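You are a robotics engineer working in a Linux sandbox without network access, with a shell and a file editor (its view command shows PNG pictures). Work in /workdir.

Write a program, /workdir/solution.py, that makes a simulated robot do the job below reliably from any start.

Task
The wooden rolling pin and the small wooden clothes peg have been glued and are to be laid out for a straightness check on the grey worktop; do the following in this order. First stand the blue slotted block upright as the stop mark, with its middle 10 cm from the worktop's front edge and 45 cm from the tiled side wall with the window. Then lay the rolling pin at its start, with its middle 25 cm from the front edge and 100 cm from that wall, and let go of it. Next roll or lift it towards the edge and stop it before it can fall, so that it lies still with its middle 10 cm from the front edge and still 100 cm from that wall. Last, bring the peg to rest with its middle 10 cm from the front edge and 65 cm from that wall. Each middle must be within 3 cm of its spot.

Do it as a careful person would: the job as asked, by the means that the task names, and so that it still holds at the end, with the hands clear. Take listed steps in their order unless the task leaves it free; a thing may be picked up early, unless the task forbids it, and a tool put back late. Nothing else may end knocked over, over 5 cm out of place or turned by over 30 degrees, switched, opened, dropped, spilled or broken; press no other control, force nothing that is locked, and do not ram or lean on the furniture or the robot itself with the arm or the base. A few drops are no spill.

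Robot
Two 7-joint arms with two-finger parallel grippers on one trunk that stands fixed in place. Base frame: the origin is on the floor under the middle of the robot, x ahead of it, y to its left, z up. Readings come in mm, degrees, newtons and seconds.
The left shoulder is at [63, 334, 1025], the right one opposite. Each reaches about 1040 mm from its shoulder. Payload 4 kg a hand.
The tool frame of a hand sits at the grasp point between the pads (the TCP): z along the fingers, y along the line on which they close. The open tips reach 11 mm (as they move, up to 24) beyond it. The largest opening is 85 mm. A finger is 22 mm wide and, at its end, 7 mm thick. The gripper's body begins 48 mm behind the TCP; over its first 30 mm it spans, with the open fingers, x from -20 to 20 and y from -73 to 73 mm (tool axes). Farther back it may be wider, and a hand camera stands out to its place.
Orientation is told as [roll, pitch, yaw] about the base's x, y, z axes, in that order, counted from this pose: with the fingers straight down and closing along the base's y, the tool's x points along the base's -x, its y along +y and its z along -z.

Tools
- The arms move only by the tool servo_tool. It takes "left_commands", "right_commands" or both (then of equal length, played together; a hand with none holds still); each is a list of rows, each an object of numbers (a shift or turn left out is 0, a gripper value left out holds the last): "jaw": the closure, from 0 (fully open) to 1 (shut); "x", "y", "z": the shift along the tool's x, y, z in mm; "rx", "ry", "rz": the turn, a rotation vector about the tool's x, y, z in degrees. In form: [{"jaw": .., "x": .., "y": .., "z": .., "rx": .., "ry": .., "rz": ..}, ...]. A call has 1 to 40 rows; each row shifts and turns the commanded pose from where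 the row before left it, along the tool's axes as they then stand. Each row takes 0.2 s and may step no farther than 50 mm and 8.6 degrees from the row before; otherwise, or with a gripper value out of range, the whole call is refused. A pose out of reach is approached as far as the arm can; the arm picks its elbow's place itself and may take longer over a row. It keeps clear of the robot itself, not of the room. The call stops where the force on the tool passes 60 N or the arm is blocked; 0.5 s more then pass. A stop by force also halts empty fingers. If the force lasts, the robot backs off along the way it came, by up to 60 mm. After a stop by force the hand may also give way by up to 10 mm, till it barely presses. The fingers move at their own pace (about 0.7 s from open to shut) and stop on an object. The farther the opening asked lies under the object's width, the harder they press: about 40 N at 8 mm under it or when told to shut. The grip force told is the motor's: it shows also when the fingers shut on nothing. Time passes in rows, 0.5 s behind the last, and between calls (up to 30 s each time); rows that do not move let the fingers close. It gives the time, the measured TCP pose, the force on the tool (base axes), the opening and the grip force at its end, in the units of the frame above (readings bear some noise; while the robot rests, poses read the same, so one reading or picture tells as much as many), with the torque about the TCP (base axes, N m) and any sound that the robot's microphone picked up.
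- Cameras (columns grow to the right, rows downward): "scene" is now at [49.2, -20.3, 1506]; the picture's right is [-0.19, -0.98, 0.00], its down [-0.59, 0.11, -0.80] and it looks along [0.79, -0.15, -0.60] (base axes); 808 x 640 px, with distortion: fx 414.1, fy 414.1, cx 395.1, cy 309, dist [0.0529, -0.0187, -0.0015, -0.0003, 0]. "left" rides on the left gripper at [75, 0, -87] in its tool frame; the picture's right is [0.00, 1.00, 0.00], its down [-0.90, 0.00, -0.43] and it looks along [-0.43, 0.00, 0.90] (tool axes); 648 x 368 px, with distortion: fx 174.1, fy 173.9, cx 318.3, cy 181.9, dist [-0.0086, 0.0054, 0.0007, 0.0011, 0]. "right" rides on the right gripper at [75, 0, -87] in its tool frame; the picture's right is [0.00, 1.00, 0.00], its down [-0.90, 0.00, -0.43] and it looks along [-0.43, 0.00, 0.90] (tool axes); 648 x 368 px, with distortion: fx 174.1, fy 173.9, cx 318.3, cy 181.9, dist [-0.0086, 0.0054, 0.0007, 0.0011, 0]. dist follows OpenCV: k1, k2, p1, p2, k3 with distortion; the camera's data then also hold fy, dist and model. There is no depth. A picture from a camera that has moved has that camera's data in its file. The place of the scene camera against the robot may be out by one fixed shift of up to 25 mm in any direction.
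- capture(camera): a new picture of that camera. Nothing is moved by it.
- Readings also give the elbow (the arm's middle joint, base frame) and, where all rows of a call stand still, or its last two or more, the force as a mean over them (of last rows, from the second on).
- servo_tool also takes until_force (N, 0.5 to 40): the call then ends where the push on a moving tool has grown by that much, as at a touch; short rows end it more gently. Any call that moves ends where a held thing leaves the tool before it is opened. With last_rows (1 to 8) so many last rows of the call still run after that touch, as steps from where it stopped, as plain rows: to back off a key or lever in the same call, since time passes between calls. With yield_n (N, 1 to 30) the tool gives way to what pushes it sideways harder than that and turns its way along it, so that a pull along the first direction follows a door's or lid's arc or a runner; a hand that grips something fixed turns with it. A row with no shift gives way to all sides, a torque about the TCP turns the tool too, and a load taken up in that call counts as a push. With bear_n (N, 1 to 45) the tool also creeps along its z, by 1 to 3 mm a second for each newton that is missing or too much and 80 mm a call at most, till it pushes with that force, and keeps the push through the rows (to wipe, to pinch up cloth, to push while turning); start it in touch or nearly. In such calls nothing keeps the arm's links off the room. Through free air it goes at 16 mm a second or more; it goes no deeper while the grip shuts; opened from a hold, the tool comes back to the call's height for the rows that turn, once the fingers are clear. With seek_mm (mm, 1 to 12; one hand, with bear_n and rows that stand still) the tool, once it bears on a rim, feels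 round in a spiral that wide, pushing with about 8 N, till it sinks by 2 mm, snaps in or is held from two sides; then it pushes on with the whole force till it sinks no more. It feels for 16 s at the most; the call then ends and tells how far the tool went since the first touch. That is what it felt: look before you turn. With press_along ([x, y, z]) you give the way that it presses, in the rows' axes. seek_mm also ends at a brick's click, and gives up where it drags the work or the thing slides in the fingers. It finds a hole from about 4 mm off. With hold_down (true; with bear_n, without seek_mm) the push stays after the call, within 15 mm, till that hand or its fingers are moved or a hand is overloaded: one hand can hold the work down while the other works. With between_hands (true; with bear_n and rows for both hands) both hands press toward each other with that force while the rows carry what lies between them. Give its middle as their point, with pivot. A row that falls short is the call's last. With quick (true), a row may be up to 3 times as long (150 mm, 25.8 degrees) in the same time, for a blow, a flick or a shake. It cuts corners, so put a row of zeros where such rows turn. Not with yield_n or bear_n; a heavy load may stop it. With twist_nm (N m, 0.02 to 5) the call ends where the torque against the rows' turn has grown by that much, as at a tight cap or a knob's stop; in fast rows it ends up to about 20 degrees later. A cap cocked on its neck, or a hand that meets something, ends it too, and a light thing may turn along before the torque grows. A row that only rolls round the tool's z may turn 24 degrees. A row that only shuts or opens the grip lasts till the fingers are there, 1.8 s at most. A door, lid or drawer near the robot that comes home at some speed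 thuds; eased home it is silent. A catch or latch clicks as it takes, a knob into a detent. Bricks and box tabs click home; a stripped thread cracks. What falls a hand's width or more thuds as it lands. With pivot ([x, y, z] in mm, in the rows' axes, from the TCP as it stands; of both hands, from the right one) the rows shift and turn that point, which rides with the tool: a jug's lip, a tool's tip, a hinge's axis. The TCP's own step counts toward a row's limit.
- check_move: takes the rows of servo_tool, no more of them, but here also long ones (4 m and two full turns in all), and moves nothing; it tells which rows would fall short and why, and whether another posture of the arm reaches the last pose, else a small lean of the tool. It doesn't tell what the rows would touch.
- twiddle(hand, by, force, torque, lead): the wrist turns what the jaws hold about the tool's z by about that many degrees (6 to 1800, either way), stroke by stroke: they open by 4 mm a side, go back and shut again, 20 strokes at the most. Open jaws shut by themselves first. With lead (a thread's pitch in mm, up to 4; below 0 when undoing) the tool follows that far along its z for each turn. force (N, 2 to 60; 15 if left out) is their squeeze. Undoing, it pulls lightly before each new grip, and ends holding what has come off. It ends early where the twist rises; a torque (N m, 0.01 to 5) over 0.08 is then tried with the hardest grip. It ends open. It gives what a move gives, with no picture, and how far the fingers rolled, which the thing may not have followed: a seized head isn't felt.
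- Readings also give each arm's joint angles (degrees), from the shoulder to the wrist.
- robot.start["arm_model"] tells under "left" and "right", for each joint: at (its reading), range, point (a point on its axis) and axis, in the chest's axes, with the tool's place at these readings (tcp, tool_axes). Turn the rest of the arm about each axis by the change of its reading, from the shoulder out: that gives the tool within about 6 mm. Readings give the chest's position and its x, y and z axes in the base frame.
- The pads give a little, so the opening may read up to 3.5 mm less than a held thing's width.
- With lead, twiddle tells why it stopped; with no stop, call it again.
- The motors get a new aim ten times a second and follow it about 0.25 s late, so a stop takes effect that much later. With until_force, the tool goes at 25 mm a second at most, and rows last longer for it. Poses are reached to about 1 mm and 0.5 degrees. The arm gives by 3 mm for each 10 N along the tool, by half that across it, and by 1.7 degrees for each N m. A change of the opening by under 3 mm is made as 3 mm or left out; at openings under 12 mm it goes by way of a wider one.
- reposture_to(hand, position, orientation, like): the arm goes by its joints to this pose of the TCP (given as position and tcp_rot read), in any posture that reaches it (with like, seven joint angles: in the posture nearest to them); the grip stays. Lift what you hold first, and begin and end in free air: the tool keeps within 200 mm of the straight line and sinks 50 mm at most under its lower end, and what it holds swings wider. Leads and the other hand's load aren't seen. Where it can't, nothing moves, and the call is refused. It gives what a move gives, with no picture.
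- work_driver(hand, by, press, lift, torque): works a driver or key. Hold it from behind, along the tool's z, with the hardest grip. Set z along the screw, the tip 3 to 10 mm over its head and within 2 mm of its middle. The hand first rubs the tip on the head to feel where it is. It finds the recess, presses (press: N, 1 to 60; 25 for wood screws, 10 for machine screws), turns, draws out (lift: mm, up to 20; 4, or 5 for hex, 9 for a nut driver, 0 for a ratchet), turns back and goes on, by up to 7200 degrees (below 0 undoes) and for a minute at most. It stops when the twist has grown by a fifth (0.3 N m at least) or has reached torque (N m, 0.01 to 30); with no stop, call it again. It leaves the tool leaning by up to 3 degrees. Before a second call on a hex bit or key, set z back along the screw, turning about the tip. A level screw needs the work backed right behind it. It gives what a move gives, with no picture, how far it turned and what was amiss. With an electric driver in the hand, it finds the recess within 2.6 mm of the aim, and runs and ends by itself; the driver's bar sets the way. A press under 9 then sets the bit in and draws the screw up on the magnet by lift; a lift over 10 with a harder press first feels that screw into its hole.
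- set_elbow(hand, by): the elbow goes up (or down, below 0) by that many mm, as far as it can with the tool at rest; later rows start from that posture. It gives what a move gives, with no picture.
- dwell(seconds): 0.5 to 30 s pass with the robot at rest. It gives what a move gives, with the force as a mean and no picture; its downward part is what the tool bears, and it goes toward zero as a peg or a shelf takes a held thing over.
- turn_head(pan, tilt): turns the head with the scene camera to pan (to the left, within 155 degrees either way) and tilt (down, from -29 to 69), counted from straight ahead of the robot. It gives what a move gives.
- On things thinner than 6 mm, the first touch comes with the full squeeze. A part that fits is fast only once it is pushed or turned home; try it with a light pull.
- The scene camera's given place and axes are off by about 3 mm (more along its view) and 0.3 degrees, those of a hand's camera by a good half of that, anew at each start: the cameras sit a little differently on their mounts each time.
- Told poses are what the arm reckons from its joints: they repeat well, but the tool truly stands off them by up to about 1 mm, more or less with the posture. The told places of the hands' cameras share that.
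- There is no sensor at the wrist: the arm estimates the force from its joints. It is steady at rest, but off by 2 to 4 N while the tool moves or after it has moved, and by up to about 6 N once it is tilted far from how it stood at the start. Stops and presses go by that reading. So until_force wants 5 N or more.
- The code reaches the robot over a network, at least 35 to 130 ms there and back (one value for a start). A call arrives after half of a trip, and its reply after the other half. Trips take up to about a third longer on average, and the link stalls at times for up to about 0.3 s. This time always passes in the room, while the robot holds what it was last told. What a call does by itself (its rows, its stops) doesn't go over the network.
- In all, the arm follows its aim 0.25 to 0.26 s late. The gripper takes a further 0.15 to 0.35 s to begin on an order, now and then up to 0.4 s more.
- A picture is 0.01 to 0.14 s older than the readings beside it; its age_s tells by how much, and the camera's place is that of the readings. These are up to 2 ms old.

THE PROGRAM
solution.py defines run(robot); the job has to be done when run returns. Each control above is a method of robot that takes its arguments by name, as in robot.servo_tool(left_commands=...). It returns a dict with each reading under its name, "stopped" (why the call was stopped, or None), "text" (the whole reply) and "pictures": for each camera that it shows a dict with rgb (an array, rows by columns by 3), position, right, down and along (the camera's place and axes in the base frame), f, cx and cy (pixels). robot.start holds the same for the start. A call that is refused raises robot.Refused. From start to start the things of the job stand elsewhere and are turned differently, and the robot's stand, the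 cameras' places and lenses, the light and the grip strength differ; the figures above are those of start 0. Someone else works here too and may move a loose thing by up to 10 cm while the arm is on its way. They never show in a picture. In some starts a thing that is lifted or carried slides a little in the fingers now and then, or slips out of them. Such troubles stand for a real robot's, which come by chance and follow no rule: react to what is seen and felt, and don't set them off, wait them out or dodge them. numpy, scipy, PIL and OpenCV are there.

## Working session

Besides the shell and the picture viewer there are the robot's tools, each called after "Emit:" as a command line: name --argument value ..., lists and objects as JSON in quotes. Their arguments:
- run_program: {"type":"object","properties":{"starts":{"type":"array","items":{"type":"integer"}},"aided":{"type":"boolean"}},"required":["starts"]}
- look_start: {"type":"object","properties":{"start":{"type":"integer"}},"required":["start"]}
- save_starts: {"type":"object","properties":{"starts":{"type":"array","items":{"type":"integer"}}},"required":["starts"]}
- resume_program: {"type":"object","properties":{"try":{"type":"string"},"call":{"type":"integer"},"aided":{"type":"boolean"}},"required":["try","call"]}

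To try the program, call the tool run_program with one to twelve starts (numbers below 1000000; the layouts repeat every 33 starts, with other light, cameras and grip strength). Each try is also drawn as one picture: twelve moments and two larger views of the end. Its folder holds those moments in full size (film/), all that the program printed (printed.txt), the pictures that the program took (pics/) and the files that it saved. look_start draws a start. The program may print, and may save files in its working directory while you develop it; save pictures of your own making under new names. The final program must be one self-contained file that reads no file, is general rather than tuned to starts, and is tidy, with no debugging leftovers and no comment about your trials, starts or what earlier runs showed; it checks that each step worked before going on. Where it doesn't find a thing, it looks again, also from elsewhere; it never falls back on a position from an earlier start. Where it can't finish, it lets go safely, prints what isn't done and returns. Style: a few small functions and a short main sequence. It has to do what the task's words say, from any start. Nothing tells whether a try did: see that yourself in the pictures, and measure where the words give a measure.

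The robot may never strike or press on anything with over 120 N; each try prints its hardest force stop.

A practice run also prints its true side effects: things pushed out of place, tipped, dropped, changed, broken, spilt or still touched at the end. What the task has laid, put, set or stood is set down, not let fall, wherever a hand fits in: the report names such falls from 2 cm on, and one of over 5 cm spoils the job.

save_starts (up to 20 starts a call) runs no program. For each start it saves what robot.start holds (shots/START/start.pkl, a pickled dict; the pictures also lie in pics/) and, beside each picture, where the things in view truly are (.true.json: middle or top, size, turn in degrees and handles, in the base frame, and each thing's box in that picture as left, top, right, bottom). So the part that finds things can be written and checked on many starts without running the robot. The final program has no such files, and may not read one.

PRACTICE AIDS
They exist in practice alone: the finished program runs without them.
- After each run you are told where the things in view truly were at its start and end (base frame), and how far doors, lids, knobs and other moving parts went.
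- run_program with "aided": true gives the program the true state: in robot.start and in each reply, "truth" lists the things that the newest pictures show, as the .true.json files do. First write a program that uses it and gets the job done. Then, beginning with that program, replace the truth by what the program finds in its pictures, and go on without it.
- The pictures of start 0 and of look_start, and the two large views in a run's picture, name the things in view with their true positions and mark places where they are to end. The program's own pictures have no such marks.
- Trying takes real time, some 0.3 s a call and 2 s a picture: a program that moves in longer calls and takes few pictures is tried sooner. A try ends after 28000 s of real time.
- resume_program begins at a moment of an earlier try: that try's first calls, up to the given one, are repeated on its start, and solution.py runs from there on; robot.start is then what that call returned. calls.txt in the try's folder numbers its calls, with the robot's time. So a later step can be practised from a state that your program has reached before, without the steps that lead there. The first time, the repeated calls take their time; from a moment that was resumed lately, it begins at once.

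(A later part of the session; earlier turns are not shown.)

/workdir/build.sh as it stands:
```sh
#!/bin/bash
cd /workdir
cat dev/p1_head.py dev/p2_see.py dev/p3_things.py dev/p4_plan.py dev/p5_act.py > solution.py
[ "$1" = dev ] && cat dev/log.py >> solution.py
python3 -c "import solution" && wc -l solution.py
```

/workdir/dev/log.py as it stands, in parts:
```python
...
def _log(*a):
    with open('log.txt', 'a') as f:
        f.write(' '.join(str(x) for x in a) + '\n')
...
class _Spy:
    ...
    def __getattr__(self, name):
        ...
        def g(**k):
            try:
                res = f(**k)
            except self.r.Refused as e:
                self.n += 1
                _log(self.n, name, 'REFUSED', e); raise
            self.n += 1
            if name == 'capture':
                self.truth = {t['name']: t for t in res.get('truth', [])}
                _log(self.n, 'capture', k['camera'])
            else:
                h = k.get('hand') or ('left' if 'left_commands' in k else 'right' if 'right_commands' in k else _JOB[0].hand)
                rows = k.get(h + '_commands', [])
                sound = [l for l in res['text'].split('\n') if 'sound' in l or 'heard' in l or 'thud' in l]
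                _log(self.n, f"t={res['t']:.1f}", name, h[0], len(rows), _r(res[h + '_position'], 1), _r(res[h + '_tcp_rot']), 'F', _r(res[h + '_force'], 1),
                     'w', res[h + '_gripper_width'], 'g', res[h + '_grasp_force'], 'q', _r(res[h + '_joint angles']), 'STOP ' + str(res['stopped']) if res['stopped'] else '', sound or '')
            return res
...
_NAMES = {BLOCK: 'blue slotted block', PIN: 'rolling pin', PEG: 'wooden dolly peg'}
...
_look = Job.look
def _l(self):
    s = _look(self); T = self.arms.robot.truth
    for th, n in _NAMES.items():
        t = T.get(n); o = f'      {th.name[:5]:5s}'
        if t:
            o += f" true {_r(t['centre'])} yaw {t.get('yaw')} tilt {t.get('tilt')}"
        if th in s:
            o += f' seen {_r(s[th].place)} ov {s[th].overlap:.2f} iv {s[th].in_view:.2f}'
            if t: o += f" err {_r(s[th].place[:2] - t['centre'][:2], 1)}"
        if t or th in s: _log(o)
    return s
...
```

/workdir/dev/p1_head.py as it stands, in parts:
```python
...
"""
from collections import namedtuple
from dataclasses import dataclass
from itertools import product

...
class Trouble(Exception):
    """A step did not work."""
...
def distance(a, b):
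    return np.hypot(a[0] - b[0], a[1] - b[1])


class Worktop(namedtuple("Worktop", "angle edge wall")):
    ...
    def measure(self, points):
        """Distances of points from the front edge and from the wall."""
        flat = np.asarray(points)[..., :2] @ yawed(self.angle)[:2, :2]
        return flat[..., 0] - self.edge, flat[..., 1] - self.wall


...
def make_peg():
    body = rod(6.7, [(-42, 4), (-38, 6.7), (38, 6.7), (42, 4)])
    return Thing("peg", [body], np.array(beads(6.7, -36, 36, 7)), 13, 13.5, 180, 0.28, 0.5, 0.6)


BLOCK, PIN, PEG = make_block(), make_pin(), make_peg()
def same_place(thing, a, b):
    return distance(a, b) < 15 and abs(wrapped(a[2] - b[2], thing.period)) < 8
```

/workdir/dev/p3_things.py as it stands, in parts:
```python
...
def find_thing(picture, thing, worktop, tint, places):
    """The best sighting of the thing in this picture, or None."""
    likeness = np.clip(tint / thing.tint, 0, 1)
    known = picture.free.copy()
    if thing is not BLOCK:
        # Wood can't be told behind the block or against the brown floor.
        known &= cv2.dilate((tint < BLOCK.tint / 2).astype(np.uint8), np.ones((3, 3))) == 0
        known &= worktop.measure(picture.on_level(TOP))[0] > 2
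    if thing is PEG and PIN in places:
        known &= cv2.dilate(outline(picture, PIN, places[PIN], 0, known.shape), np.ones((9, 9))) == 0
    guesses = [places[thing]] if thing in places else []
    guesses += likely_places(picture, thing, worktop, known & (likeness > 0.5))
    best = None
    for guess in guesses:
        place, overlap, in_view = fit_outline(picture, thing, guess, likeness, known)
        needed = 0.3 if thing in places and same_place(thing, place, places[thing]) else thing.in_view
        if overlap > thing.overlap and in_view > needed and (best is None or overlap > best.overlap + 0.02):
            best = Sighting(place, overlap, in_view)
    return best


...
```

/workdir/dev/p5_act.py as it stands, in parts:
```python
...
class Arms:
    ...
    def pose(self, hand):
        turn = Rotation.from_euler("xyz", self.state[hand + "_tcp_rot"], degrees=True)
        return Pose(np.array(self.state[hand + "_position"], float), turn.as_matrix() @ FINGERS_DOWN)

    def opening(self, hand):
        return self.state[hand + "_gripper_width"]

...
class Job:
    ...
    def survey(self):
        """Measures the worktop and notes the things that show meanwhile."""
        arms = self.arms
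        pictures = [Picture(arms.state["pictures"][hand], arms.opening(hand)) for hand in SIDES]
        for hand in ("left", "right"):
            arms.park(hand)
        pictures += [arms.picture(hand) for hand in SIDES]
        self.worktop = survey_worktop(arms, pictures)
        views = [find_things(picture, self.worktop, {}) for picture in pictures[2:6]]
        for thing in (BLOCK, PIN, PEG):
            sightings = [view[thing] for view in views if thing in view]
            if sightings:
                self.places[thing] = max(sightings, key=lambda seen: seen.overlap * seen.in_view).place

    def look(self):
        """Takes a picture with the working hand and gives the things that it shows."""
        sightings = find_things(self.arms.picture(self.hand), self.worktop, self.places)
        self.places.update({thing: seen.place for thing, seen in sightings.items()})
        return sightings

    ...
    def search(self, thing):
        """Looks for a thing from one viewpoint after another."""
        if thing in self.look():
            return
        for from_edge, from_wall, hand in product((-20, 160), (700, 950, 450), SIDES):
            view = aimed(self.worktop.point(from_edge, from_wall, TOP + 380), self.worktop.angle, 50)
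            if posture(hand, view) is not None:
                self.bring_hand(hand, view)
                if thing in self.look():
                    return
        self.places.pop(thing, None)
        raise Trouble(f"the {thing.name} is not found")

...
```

View /workdir/runs/007_start0/film.png

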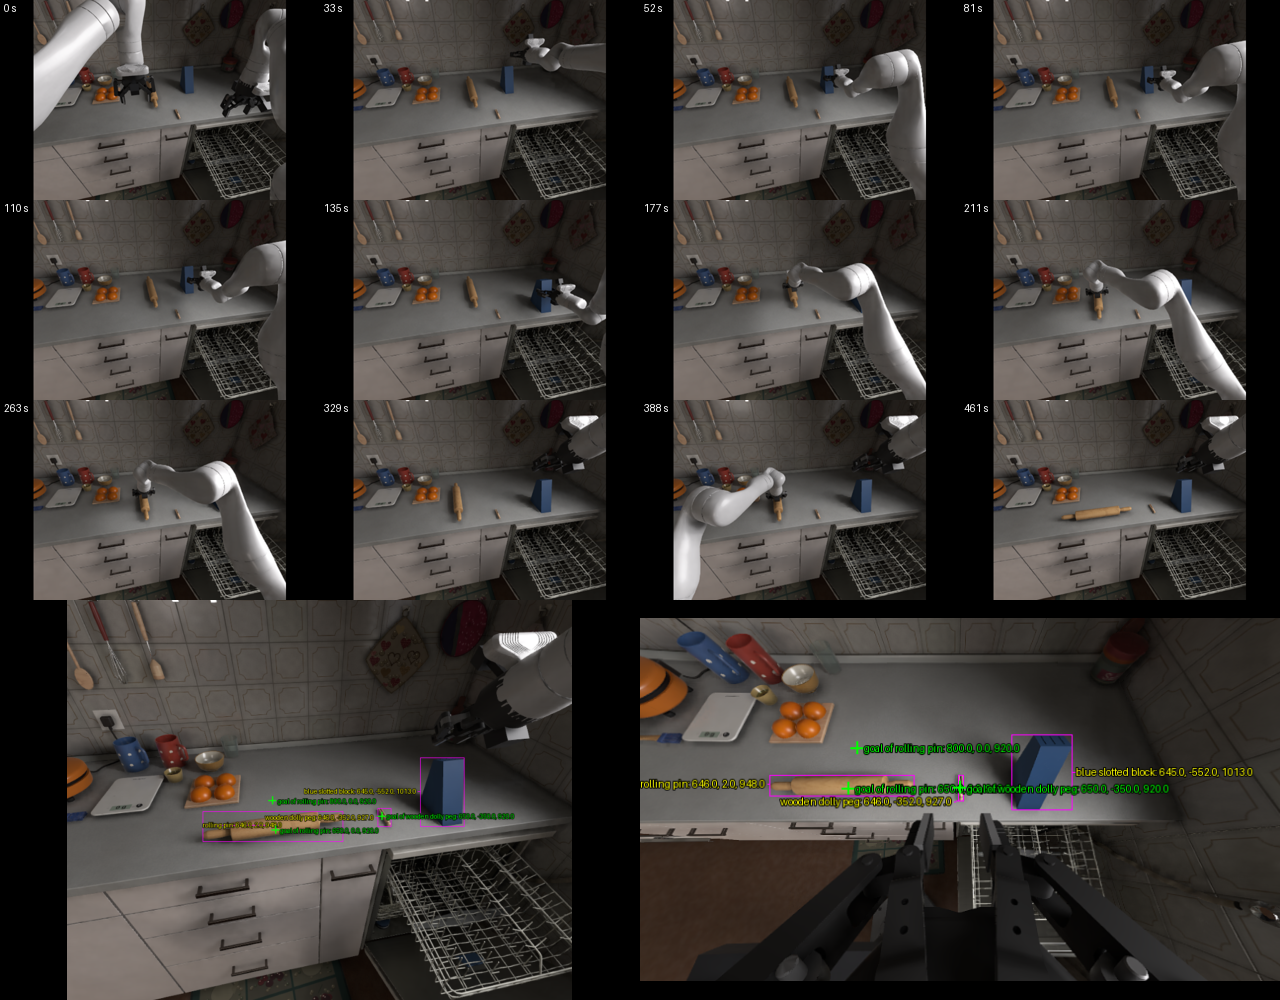

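```bash
cd /workdir && ls runs/007_start0/pics | head -8; ls runs/007_start0/pics | wc -l; grep 'peg .*seen' runs/007_start0/log.txt | awk '{for(i=1;i<=NF;i++) if($i=="ov") print $(i+1),$(i+3),$(i+5),$(i+6)}' | sort | tr '\n' ';'; echo; tail -62 runs/007_start0/log.txt | grep -v '^      block\|^      rolli' | cut -c1-150
```

```text
000_left.json
000_left.png
000_right.json
000_right.png
000_scene.json
000_scene.png
005_right.json
005_right.png
182
0.50 0.95 [339.6 372.2];0.50 1.00 [268.3 379.0];0.51 1.00 [245.3 408.7];0.52 0.90 [341.0 373.8];0.52 0.90 [341.8 374.2];0.53 0.91 [342.0 371.2];0.53 0.99 [244.8 442.4];0.53 1.00 [242.3 470.4];0.54 0.99 [242.1 485.4];0.54 1.00 [244.8 436.4];0.55 0.82 [342.7 371.9];0.55 0.83 [344.1 372.8];0.55 1.00 [242.1 485.4];0.57 0.93 [303.8 371.7];0.58 0.92 [297.7 372.3];0.63 0.88 [326.9 182.9];0.64 0.91 [329.9 185.7];0.64 0.92 [333.4 184.9];0.65 0.90 [331.1 186.4];0.82 1.00 [2.3 1.2];0.83 1.00 [2.3 1.2];0.84 0.63 [2.4 2.1];0.84 1.00 [1.6 1.2];0.85 1.00 [1.6 -0.1];0.86 1.00 [0.8 -0.1];0.87 1.00 [0.1 -0.3];0.88 1.00 [0.8 -0.3];0.90 1.00 [0.1 -0.9];0.90 1.00 [0.8 -0.9];0.91 1.00 [2.4 -1.3];
220 t=407.5 dwell l 0 [645.8 3.0 954.0] [-0 35 90] F [-0.2 -0.2 -2.6] w 79.9 g 0.1 q [-9 60 -61 61 21 61 57]  
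221 t=410.3 servo_tool l 11 [644.9 71.3 1050.4] [-0 35 90] F [0.7 -0.1 -3.8] w 79.9 g 0.2 q [-14 54 -64 54 17 75 60]  
222 capture left
      peg   true [614 -242 927] yaw -90.0 tilt 0 seen [616 -240 180] ov 0.84 iv 0.63 err [2.4 2.1]
== MOVE peg right tilt 20 grip [-24 0 29] [616 -240 360] -> [646 -352 360] lift 10 stops 2
223 t=414.4 servo_tool l 9 [586.4 80.6 1239.4] [-0 35 90] F [0.6 0.5 -4.1] w 79.9 g 0.2 q [-7 43 -66 31 14 101 54]  
224 t=418.5 reposture_to l 0 [450.1 335.4 1380.2] [-0 45 180] F [-0.4 -0.1 -3.1] w 79.9 g 0.1 q [-0 -13 1 72 -1 77 2]  
225 t=420.7 reposture_to r 0 [550.9 -240.0 1240.0] [-0 20 180] F [1.2 0.2 1.7] w 79.9 g 0.0 q [12 13 -1 59 5 88 -13]  
226 t=422.2 servo_tool r 1 [550.6 -239.6 1240.1] [-0 20 180] F [1.2 0.0 1.2] w 36.0 g 0.1 q [12 13 -1 59 5 88 -13]  
227 capture right
      peg   true [614 -242 927] yaw -90.0 tilt 0 seen [616 -242 180] ov 0.85 iv 1.00 err [1.6 -0.1]
228 t=425.6 servo_tool r 11 [550.5 -242.6 1061.5] [-0 20 180] F [-0.7 0.4 2.4] w 36.0 g 0.1 q [12 13 -1 93 6 55 -15]  
229 capture right
      peg   true [614 -242 927] yaw -90.0 tilt 0 seen [615 -242 181] ov 0.86 iv 1.00 err [0.8 -0.1]
230 t=430.8 servo_tool r 13 [573.8 -243.0 997.1] [-0 20 -179] F [-1.0 0.1 0.7] w 36.0 g 0.0 q [11 18 -1 97 6 45 -14]  
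231 capture right
      peg   true [614 -242 927] yaw -90.0 tilt 0 seen [614 -243 181] ov 0.90 iv 1.00 err [0.1 -0.9]
232 t=435.3 servo_tool r 10 [589.5 -243.4 949.4] [0 20 -179] F [0.8 0.8 0.9] w 36.0 g 0.0 q [11 24 -1 99 6 38 -14]  
233 capture right
      peg   true [614 -242 927] yaw -90.0 tilt 0 seen [615 -243 181] ov 0.90 iv 1.00 err [0.8 -0.9]
234 t=437.0 servo_tool r 1 [589.5 -243.3 949.7] [0 20 -179] F [0.1 -0.4 1.1] w 12.9 g 39.8 q [11 24 -0 99 7 38 -15]  
235 t=438.5 servo_tool r 4 [589.2 -243.1 959.2] [0 20 -179] F [0.7 -1.3 -0.5] w 12.9 g 39.7 q [11 23 -1 98 6 39 -14]  
236 t=441.3 servo_tool r 11 [621.1 -352.3 959.3] [-0 20 -180] F [-0.2 0.6 1.6] w 12.9 g 40.3 q [-6 26 -3 94 -0 40 3]  
237 t=442.3 servo_tool r 2 [621.4 -352.1 960.3] [0 20 180] F [0.9 -0.1 2.3] w 12.9 g 39.9 q [-5 26 -3 93 1 41 2]  
238 t=444.8 servo_tool r 9 [621.5 -351.7 949.9] [0 20 180] F [0.4 0.5 5.3] w 12.9 g 39.9 q [-5 26 -3 94 1 39 2]  
239 t=446.6 servo_tool r 1 [621.3 -351.8 949.8] [0 20 180] F [-1.3 1.1 -0.2] w 36.0 g 0.2 q [-5 26 -3 94 1 39 2]  
240 t=448.2 dwell r 0 [621.3 -351.8 949.8] [0 20 180] F [-1.3 1.2 -0.2] w 36.0 g 0.0 q [-5 26 -3 94 1 39 2]  
241 t=451.1 servo_tool r 11 [580.0 -351.9 1059.5] [0 20 180] F [-0.4 0.2 -0.6] w 36.0 g 0.0 q [-6 16 -3 89 -0 55 3]  
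242 capture right
      peg   true [646 -352 927] yaw -90.0 tilt 0 seen [647 -352 361] ov 0.88 iv 1.00 err [0.8 -0.3]
243 capture right
      peg   true [646 -352 927] yaw -90.0 tilt 0 seen [646 -352 361] ov 0.87 iv 1.00 err [0.1 -0.3]
244 t=455.2 servo_tool r 8 [579.9 -351.0 1239.5] [0 20 180] F [0.5 -0.2 -2.2] w 36.0 g 0.1 q [-4 16 -2 55 -0 89 2]  
245 t=457.9 reposture_to r 0 [525.7 -301.8 1299.8] [0 50 -180] F [-0.6 -1.6 2.0] w 36.0 g 0.0 q [6 -11 -0 89 6 52 -8]  
246 capture right
      peg   true [646 -352 927] yaw -90.0 tilt 0 seen [648 -351 360] ov 0.84 iv 1.00 err [1.6 1.2]
247 capture right
      peg   true [646 -352 927] yaw -90.0 tilt 0 seen [648 -351 360] ov 0.82 iv 1.00 err [2.3 1.2]
248 capture right
      peg   true [646 -352 927] yaw -90.0 tilt 0 seen [648 -351 360] ov 0.83 iv 1.00 err [2.3 1.2]
249 t=461.2 reposture_to r 0 [448.9 -334.6 1299.6] [-0 45 180] F [-0.2 -0.9 2.0] w 36.0 g 0.0 q [0 -18 1 91 -1 62 1]  
!! Done.
```

```bash
cd /workdir && python3 - <<'EOF'
s=open('dev/p1_head.py').read()
s=s.replace('13, 13.5, 180, 0.28, 0.5, 0.6)','13, 13.5, 180, 0.28, 0.68, 0.6)')
s=s.replace('from collections import namedtuple\n','from collections import namedtuple\nfrom contextlib import suppress\n')
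open('dev/p1_head.py','w').write(s)
s=open('dev/p3_things.py').read()
s=s.replace('''        needed = 0.3 if thing in places and same_place(thing, place, places[thing]) else thing.in_view
''','''        if worktop.measure(place)[1] > 1115 or distance(place, places.get(thing, place)) > 170:
            continue
        needed = 0.3 if thing in places and same_place(thing, place, places[thing]) else thing.in_view
''')
open('dev/p3_things.py','w').write(s)
s=open('dev/p5_act.py').read()
s='\n\n'+s.lstrip('\n')
s=s.replace('''        if thing in self.look():
            return
        for from_edge''','''        if thing in self.look():
            return
        self.places.pop(thing, None)
        for from_edge''').replace('''        self.places.pop(thing, None)
        raise Trouble(f"the {thing.name} is not found")''','''        raise Trouble(f"the {thing.name} is not found")''')
s=s.replace('''seen.overlap * seen.in_view).place
''','''seen.overlap * seen.in_view).place
        for thing in (BLOCK, PIN, PEG):
            if thing not in self.places:
                with suppress(Trouble):
                    self.search(thing)
''')
open('dev/p5_act.py','w').write(s)
s=open('dev/log.py').read()
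s=s.replace('''    s = _look(self); T = self.arms.robot.truth
''','''    before = {t.name: list(p) for t, p in self.places.items()}
    s = _look(self); T = self.arms.robot.truth
    import json
    with open('looks.jsonl', 'a') as f:
        f.write(json.dumps(dict(call=self.arms.robot.n, pic=self.arms.robot.npic, hand=self.hand, opening=self.arms.opening(self.hand), worktop=list(self.worktop), before=before,
             tcp=list(self.arms.pose(self.hand).position), truth={n: T[n] for n in _NAMES.values() if n in T}, seen={t.name: [list(v.place), float(v.overlap), float(v.in_view)] for t, v in s.items()})) + '\\n')
''').replace('''                _log(self.n, 'capture', k['camera'])''','''                self.npic += 1
                _log(self.n, 'capture', k['camera'])''')
open('dev/log.py','w').write(s)
EOF
./build.sh dev
```

```text
867 solution.py
```

Emit:
run_program --starts '[1,2,3,4,5,6,7,8,9,10,11,12]' --aided true

```text
start 1: the program ran to its end; ended at 378 s after 222 calls; force stops 0; side effects: none; picture: runs/008_start1/film.png
truly, at the start (base frame, mm): blue slotted block middle [1044.0, -469.0, 1013.0], turned -90.0 degrees; grey worktop top [840.0, 200.0, 920.0], turned -90.0 degrees; rolling pin middle [929.0, -118.0, 948.0], turned 0.0 degrees; wooden dolly peg middle [717.0, -399.0, 927.0], turned -90.0 degrees
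truly, at the end (base frame, mm): blue slotted block middle [1048.0, -473.0, 1013.0], turned -92.0 degrees; grey worktop top [840.0, 200.0, 920.0], turned -90.0 degrees; rolling pin middle [929.0, -118.0, 948.0], turned 0.0 degrees; wooden dolly peg middle [714.0, -299.0, 927.0], turned -90.0 degrees
Trying again: the right hand is 9 mm short: stopped in row 4 (right hand): the arm was blocked; the commanded pose is now the measured one.
Trying again: the right hand is 10 mm short: stopped in row 4 (right hand): the arm was blocked; the commanded pose is now the measured one.
Trying again: the right hand is 10 mm short: stopped in row 4 (right hand): the arm was blocked; the commanded pose is now the measured one.
Trying again: the right hand is 10 mm short: stopped in row 4 (right hand): the arm was blocked; the commanded pose is now the measured one.
Trying again: the right hand is 10 mm short: stopped in row 4 (right hand): the arm was blocked; the commanded pose is now the measured one.
Trying again: the right hand is 9 mm short: stopped in row 4 (right hand): the arm was blocked; the commanded pose is now the measured one.
Trying again: the right hand is 9 mm short: stopped in row 4 (right hand): the arm was blocked; the commanded pose is now the measured one.
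Trying again: the right hand is 10 mm short: stopped in row 4 (right hand): the arm was blocked; the commanded pose is now the measured one.
Trying again: the right hand is 10 mm short: stopped in row 4 (right hand): the arm was blocked; the commanded pose is now the measured one.
Trying again: the right hand is 9 mm short: stopped in row 4 (right hand): the arm was blocked; the commanded pose is now the measured one.
Giving up: the block could not be brought to its spot.
Not done: stand the block as the stop mark; lay the rolling pin at its start; bring the rolling pin to the edge; bring the peg to its spot

start 2: the program ran to its end; ended at 280 s after 153 calls; force stops 0; side effects: none; picture: runs/008_start2/film.png
truly, at the start (base frame, mm): blue slotted block middle [840.0, -785.0, 1013.0], turned -90.0 degrees; grey worktop top [740.0, 50.0, 920.0], turned -90.0 degrees; rolling pin middle [744.0, -99.0, 948.0], turned 0.0 degrees; wooden dolly peg middle [806.0, -466.0, 927.0], turned -90.0 degrees; orange half middle [715.0, 75.0, 949.0], turned -90.0 degrees
truly, at the end (base frame, mm): blue slotted block middle [491.0, -649.0, 1013.0], turned -90.0 degrees; grey worktop top [740.0, 50.0, 920.0], turned -90.0 degrees; rolling pin middle [744.0, -99.0, 948.0], turned 0.0 degrees; wooden dolly peg middle [806.0, -466.0, 927.0], turned -90.0 degrees
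truly, parts that move: top baking drawer slides from 0 (shut) to 400 (open) mm: 0 at the start, 0 to 0 on the way, 0 at the end; second baking drawer slides from 0 (shut) to 400 (open) mm: 0 at the start, 0 to 0 on the way, 0 at the end; kitchen scale tare button slides from 0 (shut) to 2 (open) mm: -0 at the start, -0 to -0 on the way, -0 at the end
Trying again: the rolling pin is out of sight.
Trying again: the rolling pin is out of sight.
Trying again: the rolling pin is out of sight.
Trying again: the rolling pin is out of sight.
Trying again: the rolling pin is out of sight.
Trying again: the rolling pin is out of sight.
Trying again: the rolling pin is out of sight.
Trying again: the rolling pin is out of sight.
Trying again: the rolling pin is out of sight.
Trying again: the rolling pin is out of sight.
Giving up: the rolling pin could not be brought to its spot.
Not done: lay the rolling pin at its start; bring the rolling pin to the edge; bring the peg to its spot

start 3: the program ran to its end; ended at 220 s after 100 calls; force stops 0; side effects: none; picture: runs/008_start3/film.png
truly, at the start (base frame, mm): blue slotted block middle [823.0, -731.0, 1013.0], turned -90.0 degrees; grey worktop top [890.0, 150.0, 920.0], turned -90.0 degrees; rolling pin middle [944.0, -201.0, 948.0], turned 0.0 degrees; wooden dolly peg middle [739.0, -432.0, 927.0], turned -90.0 degrees; dishwasher water valve middle [347.0, -928.0, 1029.0], turned to 180.0 degrees (shut 0.0, open 180.0); orange half middle [865.0, 175.0, 949.0], turned -90.0 degrees; orange half middle [865.0, 255.0, 949.0], turned -90.0 degrees; top baking drawer middle [783.0, 174.0, 793.0], slid to 0.0 (shut 0.0, open 400.0)
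truly, at the end (base frame, mm): blue slotted block middle [649.0, -548.0, 1013.0], turned -90.0 degrees; grey worktop top [890.0, 150.0, 920.0], turned -90.0 degrees; rolling pin middle [645.0, -1.0, 948.0], turned -90.0 degrees; wooden dolly peg middle [646.0, -348.0, 927.0], turned -90.0 degrees
truly, parts that move: dishwasher water valve turns from 0 (shut) to 180 (open) degrees: 180 at the start, 180 to 180 on the way, 180 at the end; top baking drawer slides from 0 (shut) to 400 (open) mm: 0 at the start, 0 to 0 on the way, 0 at the end; second baking drawer slides from 0 (shut) to 400 (open) mm: 0 at the start, 0 to 0 on the way, 0 at the end; kitchen scale tare button slides from 0 (shut) to 2 (open) mm: -0 at the start, -0 to -0 on the way, -0 at the end
Done.

start 4: the program ran to its end; ended at 321 s after 172 calls; force stops 0; side effects: none; picture: runs/008_start4/film.png
truly, at the start (base frame, mm): blue slotted block middle [912.0, 249.0, 1013.0], turned -45.0 degrees; grey worktop top [488.0, 700.0, 920.0], turned -45.0 degrees; rolling pin middle [823.0, 488.0, 948.0], turned 45.0 degrees; wooden dolly peg middle [946.0, 388.0, 927.0], turned -45.0 degrees
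truly, at the end (base frame, mm): blue slotted block middle [811.0, 32.0, 1013.0], turned -75.0 degrees; grey worktop top [488.0, 700.0, 920.0], turned -45.0 degrees; rolling pin middle [526.0, 525.0, 948.0], turned 44.0 degrees; wooden dolly peg middle [946.0, 388.0, 927.0], turned -45.0 degrees
truly, parts that move: top baking drawer slides from 0 (shut) to 400 (open) mm: 0 at the start, 0 to 0 on the way, 0 at the end; second baking drawer slides from 0 (shut) to 400 (open) mm: 0 at the start, 0 to 0 on the way, 0 at the end; kitchen scale tare button slides from 0 (shut) to 2 (open) mm: -0 at the start, -0 to -0 on the way, -0 at the end
Trying again: the rolling pin is out of sight.
Trying again: the rolling pin is out of sight.
Trying again: the rolling pin is out of sight.
Trying again: the rolling pin is out of sight.
Trying again: the rolling pin is out of sight.
Trying again: the rolling pin is out of sight.
Trying again: the rolling pin is out of sight.
Trying again: the rolling pin is out of sight.
Trying again: the rolling pin is out of sight.
Trying again: the rolling pin is out of sight.
Giving up: the rolling pin could not be brought to its spot.
Not done: bring the rolling pin to the edge; bring the peg to its spot

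start 5: the program ran to its end; ended at 239 s after 108 calls; force stops 0; side effects: none; picture: runs/008_start5/film.png
truly, at the start (base frame, mm): blue slotted block middle [755.0, -477.0, 1013.0], turned -90.0 degrees; grey worktop top [840.0, 100.0, 920.0], turned -90.0 degrees; rolling pin middle [950.0, -146.0, 948.0], turned 0.0 degrees; wooden dolly peg middle [928.0, -497.0, 927.0], turned -90.0 degrees
truly, at the end (base frame, mm): blue slotted block middle [595.0, -601.0, 1013.0], turned -89.0 degrees; grey worktop top [840.0, 100.0, 920.0], turned -90.0 degrees; rolling pin middle [597.0, -48.0, 948.0], turned -90.0 degrees; wooden dolly peg middle [594.0, -400.0, 927.0], turned -90.0 degrees
truly, parts that move: top baking drawer slides from 0 (shut) to 400 (open) mm: 0 at the start, 0 to 0 on the way, 0 at the end; second baking drawer slides from 0 (shut) to 400 (open) mm: 0 at the start, 0 to 0 on the way, 0 at the end; kitchen scale tare button slides from 0 (shut) to 2 (open) mm: -0 at the start, -0 to -0 on the way, -0 at the end
Done.

start 6: the program ran to its end; ended at 233 s after 107 calls; force stops 0; side effects: none; picture: runs/008_start6/film.png
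truly, at the start (base frame, mm): blue slotted block middle [856.0, -433.0, 1013.0], turned -90.0 degrees; grey worktop top [890.0, 100.0, 920.0], turned -90.0 degrees; rolling pin middle [899.0, -209.0, 948.0], turned 0.0 degrees; wooden dolly peg middle [639.0, -480.0, 927.0], turned -90.0 degrees
truly, at the end (base frame, mm): blue slotted block middle [644.0, -598.0, 1013.0], turned -89.0 degrees; grey worktop top [890.0, 100.0, 920.0], turned -90.0 degrees; rolling pin middle [647.0, -42.0, 948.0], turned -90.0 degrees; wooden dolly peg middle [644.0, -398.0, 927.0], turned -91.0 degrees
truly, parts that move: dishwasher water valve turns from 0 (shut) to 180 (open) degrees: 180 at the start, 180 to 180 on the way, 180 at the end; top baking drawer slides from 0 (shut) to 400 (open) mm: 0 at the start, 0 to 0 on the way, 0 at the end; second baking drawer slides from 0 (shut) to 400 (open) mm: 0 at the start, 0 to 0 on the way, 0 at the end; kitchen scale tare button slides from 0 (shut) to 2 (open) mm: -0 at the start, -0 to -0 on the way, -0 at the end; upper dishwasher rack slides from 0 (shut) to 440 (open) mm: 400 at the start, 400 to 400 on the way, 400 at the end
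Trying again: the peg is not where it was expected.
Done.

start 7: the program ran to its end; ended at 260 s after 132 calls; force stops 0; side effects: none; picture: runs/008_start7/film.png
truly, at the start (base frame, mm): blue slotted block middle [687.0, -653.0, 1013.0], turned -90.0 degrees; grey worktop top [840.0, 150.0, 920.0], turned -90.0 degrees; rolling pin middle [970.0, -172.0, 948.0], turned 0.0 degrees; wooden dolly peg middle [642.0, -270.0, 927.0], turned -90.0 degrees; dishwasher water valve middle [297.0, -928.0, 1029.0], turned to 180.0 degrees (shut 0.0, open 180.0)
truly, at the end (base frame, mm): blue slotted block middle [599.0, -551.0, 1013.0], turned -90.0 degrees; grey worktop top [840.0, 150.0, 920.0], turned -90.0 degrees; rolling pin middle [596.0, 9.0, 948.0], turned -90.0 degrees; wooden dolly peg middle [595.0, -349.0, 927.0], turned -90.0 degrees
truly, parts that move: dishwasher water valve turns from 0 (shut) to 180 (open) degrees: 180 at the start, 180 to 180 on the way, 180 at the end; top baking drawer slides from 0 (shut) to 400 (open) mm: 0 at the start, 0 to 0 on the way, 0 at the end; second baking drawer slides from 0 (shut) to 400 (open) mm: 0 at the start, 0 to 0 on the way, 0 at the end; kitchen scale tare button slides from 0 (shut) to 2 (open) mm: -0 at the start, -0 to -0 on the way, -0 at the end
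Trying again: the right hand is 10 mm short: stopped in row 4 (right hand): the arm was blocked; the commanded pose is now the measured one.
Trying again: the right hand is 10 mm short: stopped in row 4 (right hand): the arm was blocked; the commanded pose is now the measured one.
Done.

start 8: the program ran to its end; ended at 204 s after 94 calls; force stops 0; side effects: none; picture: runs/008_start8/film.png
truly, at the start (base frame, mm): blue slotted block middle [874.0, -794.0, 1013.0], turned -90.0 degrees; grey worktop top [840.0, 150.0, 920.0], turned -90.0 degrees; rolling pin middle [818.0, -205.0, 948.0], turned 0.0 degrees; wooden dolly peg middle [906.0, -370.0, 927.0], turned -90.0 degrees; dishwasher water valve middle [297.0, -928.0, 1029.0], turned to 180.0 degrees (shut 0.0, open 180.0)
truly, at the end (base frame, mm): blue slotted block middle [593.0, -548.0, 1013.0], turned -91.0 degrees; grey worktop top [840.0, 150.0, 920.0], turned -90.0 degrees; rolling pin middle [594.0, 9.0, 948.0], turned -91.0 degrees; wooden dolly peg middle [593.0, -348.0, 927.0], turned -90.0 degrees
truly, parts that move: dishwasher water valve turns from 0 (shut) to 180 (open) degrees: 180 at the start, 180 to 180 on the way, 180 at the end; top baking drawer slides from 0 (shut) to 400 (open) mm: 0 at the start, 0 to 0 on the way, 0 at the end; second baking drawer slides from 0 (shut) to 400 (open) mm: 0 at the start, 0 to 0 on the way, 0 at the end; kitchen scale tare button slides from 0 (shut) to 2 (open) mm: -0 at the start, -0 to -0 on the way, -0 at the end
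Done.

start 9: the program ran to its end; ended at 227 s after 111 calls; force stops 0; side effects: none; picture: runs/008_start9/film.png
truly, at the start (base frame, mm): blue slotted block middle [651.0, -663.0, 1013.0], turned -90.0 degrees; grey worktop top [840.0, 150.0, 920.0], turned -90.0 degrees; rolling pin middle [932.0, 39.0, 948.0], turned 0.0 degrees; wooden dolly peg middle [653.0, -417.0, 927.0], turned -90.0 degrees; dishwasher water valve middle [297.0, -928.0, 1029.0], turned to 180.0 degrees (shut 0.0, open 180.0)
truly, at the end (base frame, mm): blue slotted block middle [592.0, -551.0, 1013.0], turned -90.0 degrees; grey worktop top [840.0, 150.0, 920.0], turned -90.0 degrees; rolling pin middle [593.0, -2.0, 948.0], turned -90.0 degrees; wooden dolly peg middle [594.0, -351.0, 927.0], turned -90.0 degrees
truly, parts that move: dishwasher water valve turns from 0 (shut) to 180 (open) degrees: 180 at the start, 180 to 180 on the way, 180 at the end; top baking drawer slides from 0 (shut) to 400 (open) mm: 0 at the start, 0 to 0 on the way, 0 at the end; kitchen scale tare button slides from 0 (shut) to 2 (open) mm: -0 at the start, -0 to -0 on the way, -0 at the end; second baking drawer slides from 0 (shut) to 400 (open) mm: 0 at the start, 0 to 0 on the way, 0 at the end
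Trying again: the right hand is 44 mm short: stopped in row 5 (right hand): the held thing left the tool; the commanded pose is now the measured one.
Done.

start 10: the program ran to its end; ended at 236 s after 113 calls; force stops 0; side effects: none; picture: runs/008_start10/film.png
truly, at the start (base frame, mm): blue slotted block middle [940.0, -627.0, 1013.0], turned -90.0 degrees; grey worktop top [840.0, 150.0, 920.0], turned -90.0 degrees; rolling pin middle [843.0, -205.0, 948.0], turned 0.0 degrees; wooden dolly peg middle [920.0, -261.0, 927.0], turned -90.0 degrees
truly, at the end (base frame, mm): blue slotted block middle [592.0, -549.0, 1013.0], turned -90.0 degrees; grey worktop top [840.0, 150.0, 920.0], turned -90.0 degrees; rolling pin middle [595.0, 2.0, 948.0], turned -90.0 degrees; wooden dolly peg middle [595.0, -348.0, 927.0], turned -90.0 degrees
truly, parts that move: dishwasher water valve turns from 0 (shut) to 180 (open) degrees: 180 at the start, 180 to 180 on the way, 180 at the end; top baking drawer slides from 0 (shut) to 400 (open) mm: 0 at the start, 0 to 0 on the way, 0 at the end; second baking drawer slides from 0 (shut) to 400 (open) mm: 0 at the start, 0 to 0 on the way, 0 at the end; kitchen scale tare button slides from 0 (shut) to 2 (open) mm: -0 at the start, -0 to -0 on the way, -0 at the end
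Done.

start 11: the program ran to its end; ended at 272 s after 132 calls; force stops 0; side effects: none; picture: runs/008_start11/film.png
truly, at the start (base frame, mm): blue slotted block middle [730.0, -735.0, 1013.0], turned -90.0 degrees; grey worktop top [740.0, 50.0, 920.0], turned -90.0 degrees; rolling pin middle [740.0, -115.0, 948.0], turned 0.0 degrees; wooden dolly peg middle [472.0, -343.0, 927.0], turned -90.0 degrees; dishwasher water valve middle [197.0, -1028.0, 1029.0], turned to 180.0 degrees (shut 0.0, open 180.0); orange half middle [715.0, 75.0, 949.0], turned -90.0 degrees; orange half middle [715.0, 155.0, 949.0], turned -90.0 degrees
truly, at the end (base frame, mm): blue slotted block middle [492.0, -648.0, 1013.0], turned -90.0 degrees; grey worktop top [740.0, 50.0, 920.0], turned -90.0 degrees; rolling pin middle [494.0, -98.0, 948.0], turned -90.0 degrees; wooden dolly peg middle [494.0, -448.0, 927.0], turned -90.0 degrees
truly, parts that move: dishwasher water valve turns from 0 (shut) to 180 (open) degrees: 180 at the start, 180 to 180 on the way, 180 at the end; top baking drawer slides from 0 (shut) to 400 (open) mm: 0 at the start, 0 to 0 on the way, 0 at the end; second baking drawer slides from 0 (shut) to 400 (open) mm: 0 at the start, 0 to 0 on the way, 0 at the end; kitchen scale tare button slides from 0 (shut) to 2 (open) mm: -0 at the start, -0 to -0 on the way, -0 at the end
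Done.

start 12: the program ran to its end; ended at 289 s after 153 calls; force stops 0; side effects: none; picture: runs/008_start12/film.png
truly, at the start (base frame, mm): blue slotted block middle [890.0, 2.0, 1013.0], turned -45.0 degrees; grey worktop top [452.0, 736.0, 920.0], turned -45.0 degrees; rolling pin middle [676.0, 654.0, 948.0], turned 45.0 degrees; wooden dolly peg middle [884.0, 514.0, 927.0], turned -45.0 degrees; orange half middle [417.0, 736.0, 949.0], turned -45.0 degrees
truly, at the end (base frame, mm): blue slotted block middle [769.0, 66.0, 1013.0], turned -45.0 degrees; grey worktop top [452.0, 736.0, 920.0], turned -45.0 degrees; rolling pin middle [676.0, 654.0, 948.0], turned 45.0 degrees; wooden dolly peg middle [884.0, 514.0, 927.0], turned -45.0 degrees
truly, parts that move: dishwasher water valve turns from 0 (shut) to 180 (open) degrees: 180 at the start, 180 to 180 on the way, 180 at the end; top baking drawer slides from 0 (shut) to 400 (open) mm: 0 at the start, 0 to 0 on the way, 0 at the end; second baking drawer slides from 0 (shut) to 400 (open) mm: 0 at the start, 0 to 0 on the way, 0 at the end
Trying again: the rolling pin is out of sight.
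Trying again: the rolling pin is out of sight.
Trying again: the rolling pin is out of sight.
Trying again: the rolling pin is out of sight.
Trying again: the rolling pin is out of sight.
Trying again: the rolling pin is out of sight.
Trying again: the rolling pin is out of sight.
Trying again: the rolling pin is out of sight.
Trying again: the rolling pin is out of sight.
Trying again: the rolling pin is out of sight.
Giving up: the rolling pin could not be brought to its spot.
Not done: lay the rolling pin at its start; bring the rolling pin to the edge; bring the peg to its spot
```

```bash
cd /workdir; cat > lg.sh <<'EOF'
#!/bin/bash
# lg.sh dir pattern before after
grep -m${5:-1} -B$3 -A$4 "$2" runs/$1/log.txt | cut -c1-175
EOF
chmod +x lg.sh; grep -v '^      ' runs/008_start1/log.txt | sed -n 13,34p | cut -c1-175; echo; grep -v '^      ' runs/008_start7/log.txt | grep -B4 -A3 'blocked' | cut -c1-175 | head -30; echo;  ./lg.sh 008_start2 'out of sight' 18 0; ./lg.sh 008_start12 'out of sight' 14 0
```

```text
== SURVEY [-0.1 495.6 -947.3] {'block': '[1047 -470 -4]', 'rolling pin': '[931 -117 -180]', 'peg': '[718 -395 180]'}
== MOVE peg right tilt 20 grip [-4 0 29] [718 -395 360] -> [715 -298 360] lift 10 stops 2
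13 t=35.9 reposture_to r 0 [672.3 -394.7 1239.7] [-0 20 180] F [1.3 -3.2 -0.1] w 85.3 g 0.0 q [-8 35 -2 25 -1 100 6]  
14 t=37.4 servo_tool r 1 [672.2 -394.8 1239.9] [-0 20 180] F [2.3 -1.0 0.3] w 36.0 g 0.0 q [-8 35 -2 25 -1 100 6]  
15 capture right
16 t=40.8 servo_tool r 11 [673.1 -396.9 1062.1] [0 20 180] F [1.3 1.4 0.0] w 36.0 g 0.1 q [-9 28 -2 69 -1 63 7]  
17 capture right
18 t=45.1 servo_tool r 13 [696.9 -398.2 996.2] [0 20 -179] F [0.5 -1.5 0.5] w 36.0 g 0.1 q [-9 34 -3 72 -1 54 8]  
19 capture right
20 t=48.5 servo_tool r 9 [713.1 -397.5 949.5] [0 20 -179] F [3.5 1.7 2.2] w 36.0 g 0.0 q [-9 38 -3 73 -1 49 8]  
21 capture right
22 t=50.1 servo_tool r 1 [713.1 -397.5 949.9] [0 20 -179] F [3.3 1.6 2.5] w 13.0 g 39.5 q [-9 38 -3 73 -1 49 8]  
23 t=51.5 servo_tool r 4 [713.9 -398.3 959.5] [0 20 180] F [-0.1 0.0 -0.5] w 13.0 g 40.0 q [-8 38 -2 72 -1 50 7]  
24 t=53.8 servo_tool r 9 [709.8 -298.5 960.4] [-0 20 180] F [1.3 -1.6 0.2] w 13.0 g 39.8 q [3 37 0 74 1 49 -4]  
25 t=54.8 servo_tool r 2 [710.4 -298.4 959.6] [-0 20 180] F [0.8 -0.3 1.4] w 13.0 g 40.3 q [3 37 -0 74 1 49 -4]  
26 t=56.9 servo_tool r 8 [710.8 -298.3 950.1] [0 20 180] F [0.3 -1.4 3.4] w 13.0 g 39.5 q [3 37 0 75 1 48 -4]  
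27 t=58.7 servo_tool r 1 [710.6 -298.3 950.0] [0 20 180] F [1.0 -2.0 -0.3] w 36.0 g 0.1 q [3 37 0 75 1 48 -4]  
28 t=60.2 dwell r 0 [710.6 -298.3 950.1] [0 20 180] F [0.9 -2.0 -0.3] w 36.0 g 0.0 q [3 37 0 75 1 48 -4]  
29 t=63.0 servo_tool r 11 [669.2 -298.3 1059.6] [0 20 -180] F [1.0 1.5 -0.3] w 36.0 g 0.2 q [3 28 -0 71 1 61 -4]  
30 capture right
== MOVE block right tilt 85 grip [12 0 122] [1047 -470 -4] -> [595 -498 30] lift 10 stops 2
31 t=65.7 servo_tool r 8 [668.1 -298.8 1239.8] [0 20 180] F [-1.0 0.3 1.2] w 36.0 g 0.0 q [4 33 1 29 1 99 -3]  

40 capture right
41 t=89.9 servo_tool r 1 [956.8 -171.6 959.0] [0 45 180] F [0.8 0.5 1.5] w 55.2 g 35.9 q [13 66 1 28 12 43 -19]  
42 t=91.3 servo_tool r 4 [956.5 -171.9 959.0] [0 45 180] F [1.2 1.0 -2.5] w 55.2 g 35.6 q [13 66 1 28 12 44 -19]  
43 t=92.9 servo_tool r 4 [957.2 -171.2 959.1] [0 44 -180] F [2.3 -0.3 -1.2] w 55.2 g 35.8 q [13 66 1 26 12 45 -18]  
44 t=94.8 servo_tool r 4 [955.8 -171.4 959.0] [1 44 -180] F [1.7 -0.5 2.0] w 55.2 g 36.1 q [14 66 2 27 12 44 -19] STOP stopped in row 4 (right hand): the arm was blocked; the 
45 t=96.0 servo_tool r 3 [956.1 -171.3 959.0] [1 44 -180] F [0.8 -0.5 4.3] w 55.2 g 35.9 q [14 66 2 27 12 44 -19]  
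46 t=97.3 servo_tool r 1 [955.5 -171.5 955.9] [1 44 -180] F [-1.2 0.7 0.9] w 80.1 g 0.0 q [14 66 2 28 12 43 -19]  
47 t=98.9 dwell r 0 [955.5 -171.4 956.2] [1 44 -180] F [-1.0 0.8 0.6] w 80.1 g 0.1 q [14 66 2 28 12 43 -19]  
48 t=101.6 servo_tool r 11 [870.9 -170.7 1041.7] [1 45 -180] F [2.4 -0.3 0.1] w 80.1 g 0.0 q [16 46 4 53 14 38 -22]  
!! Trying again: the right hand is 10 mm short: stopped in row 4 (right hand): the arm was blocked; the commanded pose is now the measured one.
49 capture right
== MOVE rolling pin right tilt 45 grip [-5 0 39] [968 -171 -0] -> [746 1 -0] lift 10 stops 2
50 t=104.5 servo_tool r 9 [813.4 -187.2 1240.3] [0 44 -180] F [2.2 0.0 1.0] w 80.1 g 0.1 q [15 38 1 32 11 66 -15]  
--
59 capture right
60 t=120.4 servo_tool r 1 [971.5 -171.0 958.6] [-0 45 180] F [-0.1 -0.4 4.3] w 55.2 g 35.6 q [13 71 2 16 10 49 -17]  
61 t=121.8 servo_tool r 4 [970.9 -171.9 958.6] [0 45 180] F [0.8 0.1 3.4] w 55.2 g 35.9 q [13 71 2 16 10 50 -17]  
62 t=123.2 servo_tool r 4 [970.6 -170.8 958.7] [0 44 180] F [1.1 -0.1 2.6] w 55.2 g 35.4 q [13 71 2 16 10 50 -17]  
63 t=125.0 servo_tool r 4 [971.4 -171.7 958.6] [0 44 -180] F [-0.1 -0.9 2.9] w 55.2 g 36.1 q [13 71 2 15 10 50 -16] STOP stopped in row 4 (right hand): the arm was blocked; th
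64 t=126.2 servo_tool r 3 [971.4 -171.9 958.6] [0 44 -180] F [-0.6 -1.1 5.7] w 55.2 g 35.8 q [13 71 2 15 10 50 -16]  
65 t=127.5 servo_tool r 1 [970.7 -172.0 955.4] [0 44 -180] F [1.7 -1.1 2.9] w 80.1 g 0.0 q [13 71 2 17 10 49 -16]  
66 t=129.1 dwell r 0 [970.7 -172.0 955.6] [0 44 -180] F [1.5 -1.3 3.1] w 80.1 g 0.1 q [13 71 2 17 10 49 -16]  
67 t=131.8 servo_tool r 11 [886.8 -172.1 1041.3] [0 44 -180] F [1.8 0.5 -0.8] w 80.1 g 0.1 q [16 49 4 48 12 40 -20]  
!! Trying again: the right hand is 10 mm short: stopped in row 4 (right hand): the arm was blocked; the commanded pose is now the measured one.
68 capture right
== MOVE rolling pin right tilt 45 grip [-20 0 39] [974 -172 -0] -> [746 1 -0] lift 10 stops 2
69 t=134.8 servo_tool r 9 [826.5 -187.8 1239.6] [0 44 -180] F [2.4 0.1 -0.4] w 80.1 g 0.1 q [15 41 2 27 9 69 -14]  

      rolli true [744 -99 948] yaw 0.0 tilt 0 seen [747 -98 180] ov 0.94 iv 1.00 err [3.1 0.8]
      peg   true [806 -466 927] yaw -90.0 tilt 0 seen [807 -465 180] ov 0.76 iv 1.00 err [1.2 1.3]
35 t=86.2 servo_tool r 13 [703.6 -98.2 1065.4] [0 20 180] F [-0.8 -1.2 1.8] w 80.2 g 0.0 q [24 40 1 48 8 73 -24]  
36 capture right
      block true [491 -649 1013] yaw -90.0 tilt 0
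      rolli true [744 -99 948] yaw 0.0 tilt 0 seen [748 -98 180] ov 0.96 iv 0.90 err [3.8 0.8]
      peg   true [806 -466 927] yaw -90.0 tilt 0 seen [807 -467 180] ov 0.86 iv 1.00 err [1.2 -1.0]
37 t=90.6 servo_tool r 13 [727.9 -97.7 1000.5] [-0 20 180] F [-1.8 -0.7 1.1] w 80.2 g 0.0 q [23 45 1 51 7 66 -24]  
38 capture right
      block true [491 -649 1013] yaw -90.0 tilt 0
      rolli true [744 -99 948] yaw 0.0 tilt 0 seen [749 -98 180] ov 0.94 iv 0.69 err [5.3 0.8]
      peg   true [806 -466 927] yaw -90.0 tilt 0
39 t=94.3 servo_tool r 10 [747.6 -97.6 952.8] [-0 20 180] F [0.6 -0.2 1.9] w 80.2 g 0.0 q [22 49 1 52 7 61 -24]  
40 capture right
      block true [491 -649 1013] yaw -90.0 tilt 0
      rolli true [744 -99 948] yaw 0.0 tilt 0
      peg   true [806 -466 927] yaw -90.0 tilt 0
41 t=97.5 servo_tool r 11 [706.2 -97.5 1066.2] [-0 20 180] F [-1.4 -0.4 2.1] w 80.2 g 0.1 q [24 41 1 47 7 74 -24]  
!! Trying again: the rolling pin is out of sight.
      block true [769 66 1013] yaw -45.0 tilt 0
      rolli true [676 654 948] yaw 45.0 tilt 0 seen [678 656 45] ov 0.97 iv 0.90 err [2.3 1.9]
      peg   true [884 514 927] yaw -45.0 tilt 0 seen [887 514 46] ov 0.83 iv 1.00 err [2.6 0.5]
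38 t=93.0 servo_tool l 13 [665.0 641.8 999.8] [-0 20 -135] F [2.2 0.3 -2.4] w 80.4 g 0.1 q [-23 40 2 60 6 61 -23]  
39 capture left
      block true [769 66 1013] yaw -45.0 tilt 0
      rolli true [676 654 948] yaw 45.0 tilt 0 seen [680 659 45] ov 0.96 iv 0.69 err [3.9 4.6]
      peg   true [884 514 927] yaw -45.0 tilt 0 seen [888 514 45] ov 0.86 iv 1.00 err [4.2 -0.1]
40 t=96.7 servo_tool l 10 [678.3 657.0 952.4] [0 20 -135] F [1.0 -0.9 -1.1] w 80.4 g 0.0 q [-26 45 -0 60 8 57 -23]  
41 capture left
      block true [769 66 1013] yaw -45.0 tilt 0
      rolli true [676 654 948] yaw 45.0 tilt 0
      peg   true [884 514 927] yaw -45.0 tilt 0
42 t=100.0 servo_tool l 11 [649.7 628.6 1065.6] [0 20 -135] F [2.0 1.4 -3.5] w 80.4 g 0.0 q [-24 36 -0 56 7 70 -22]  
!! Trying again: the rolling pin is out of sight.
```

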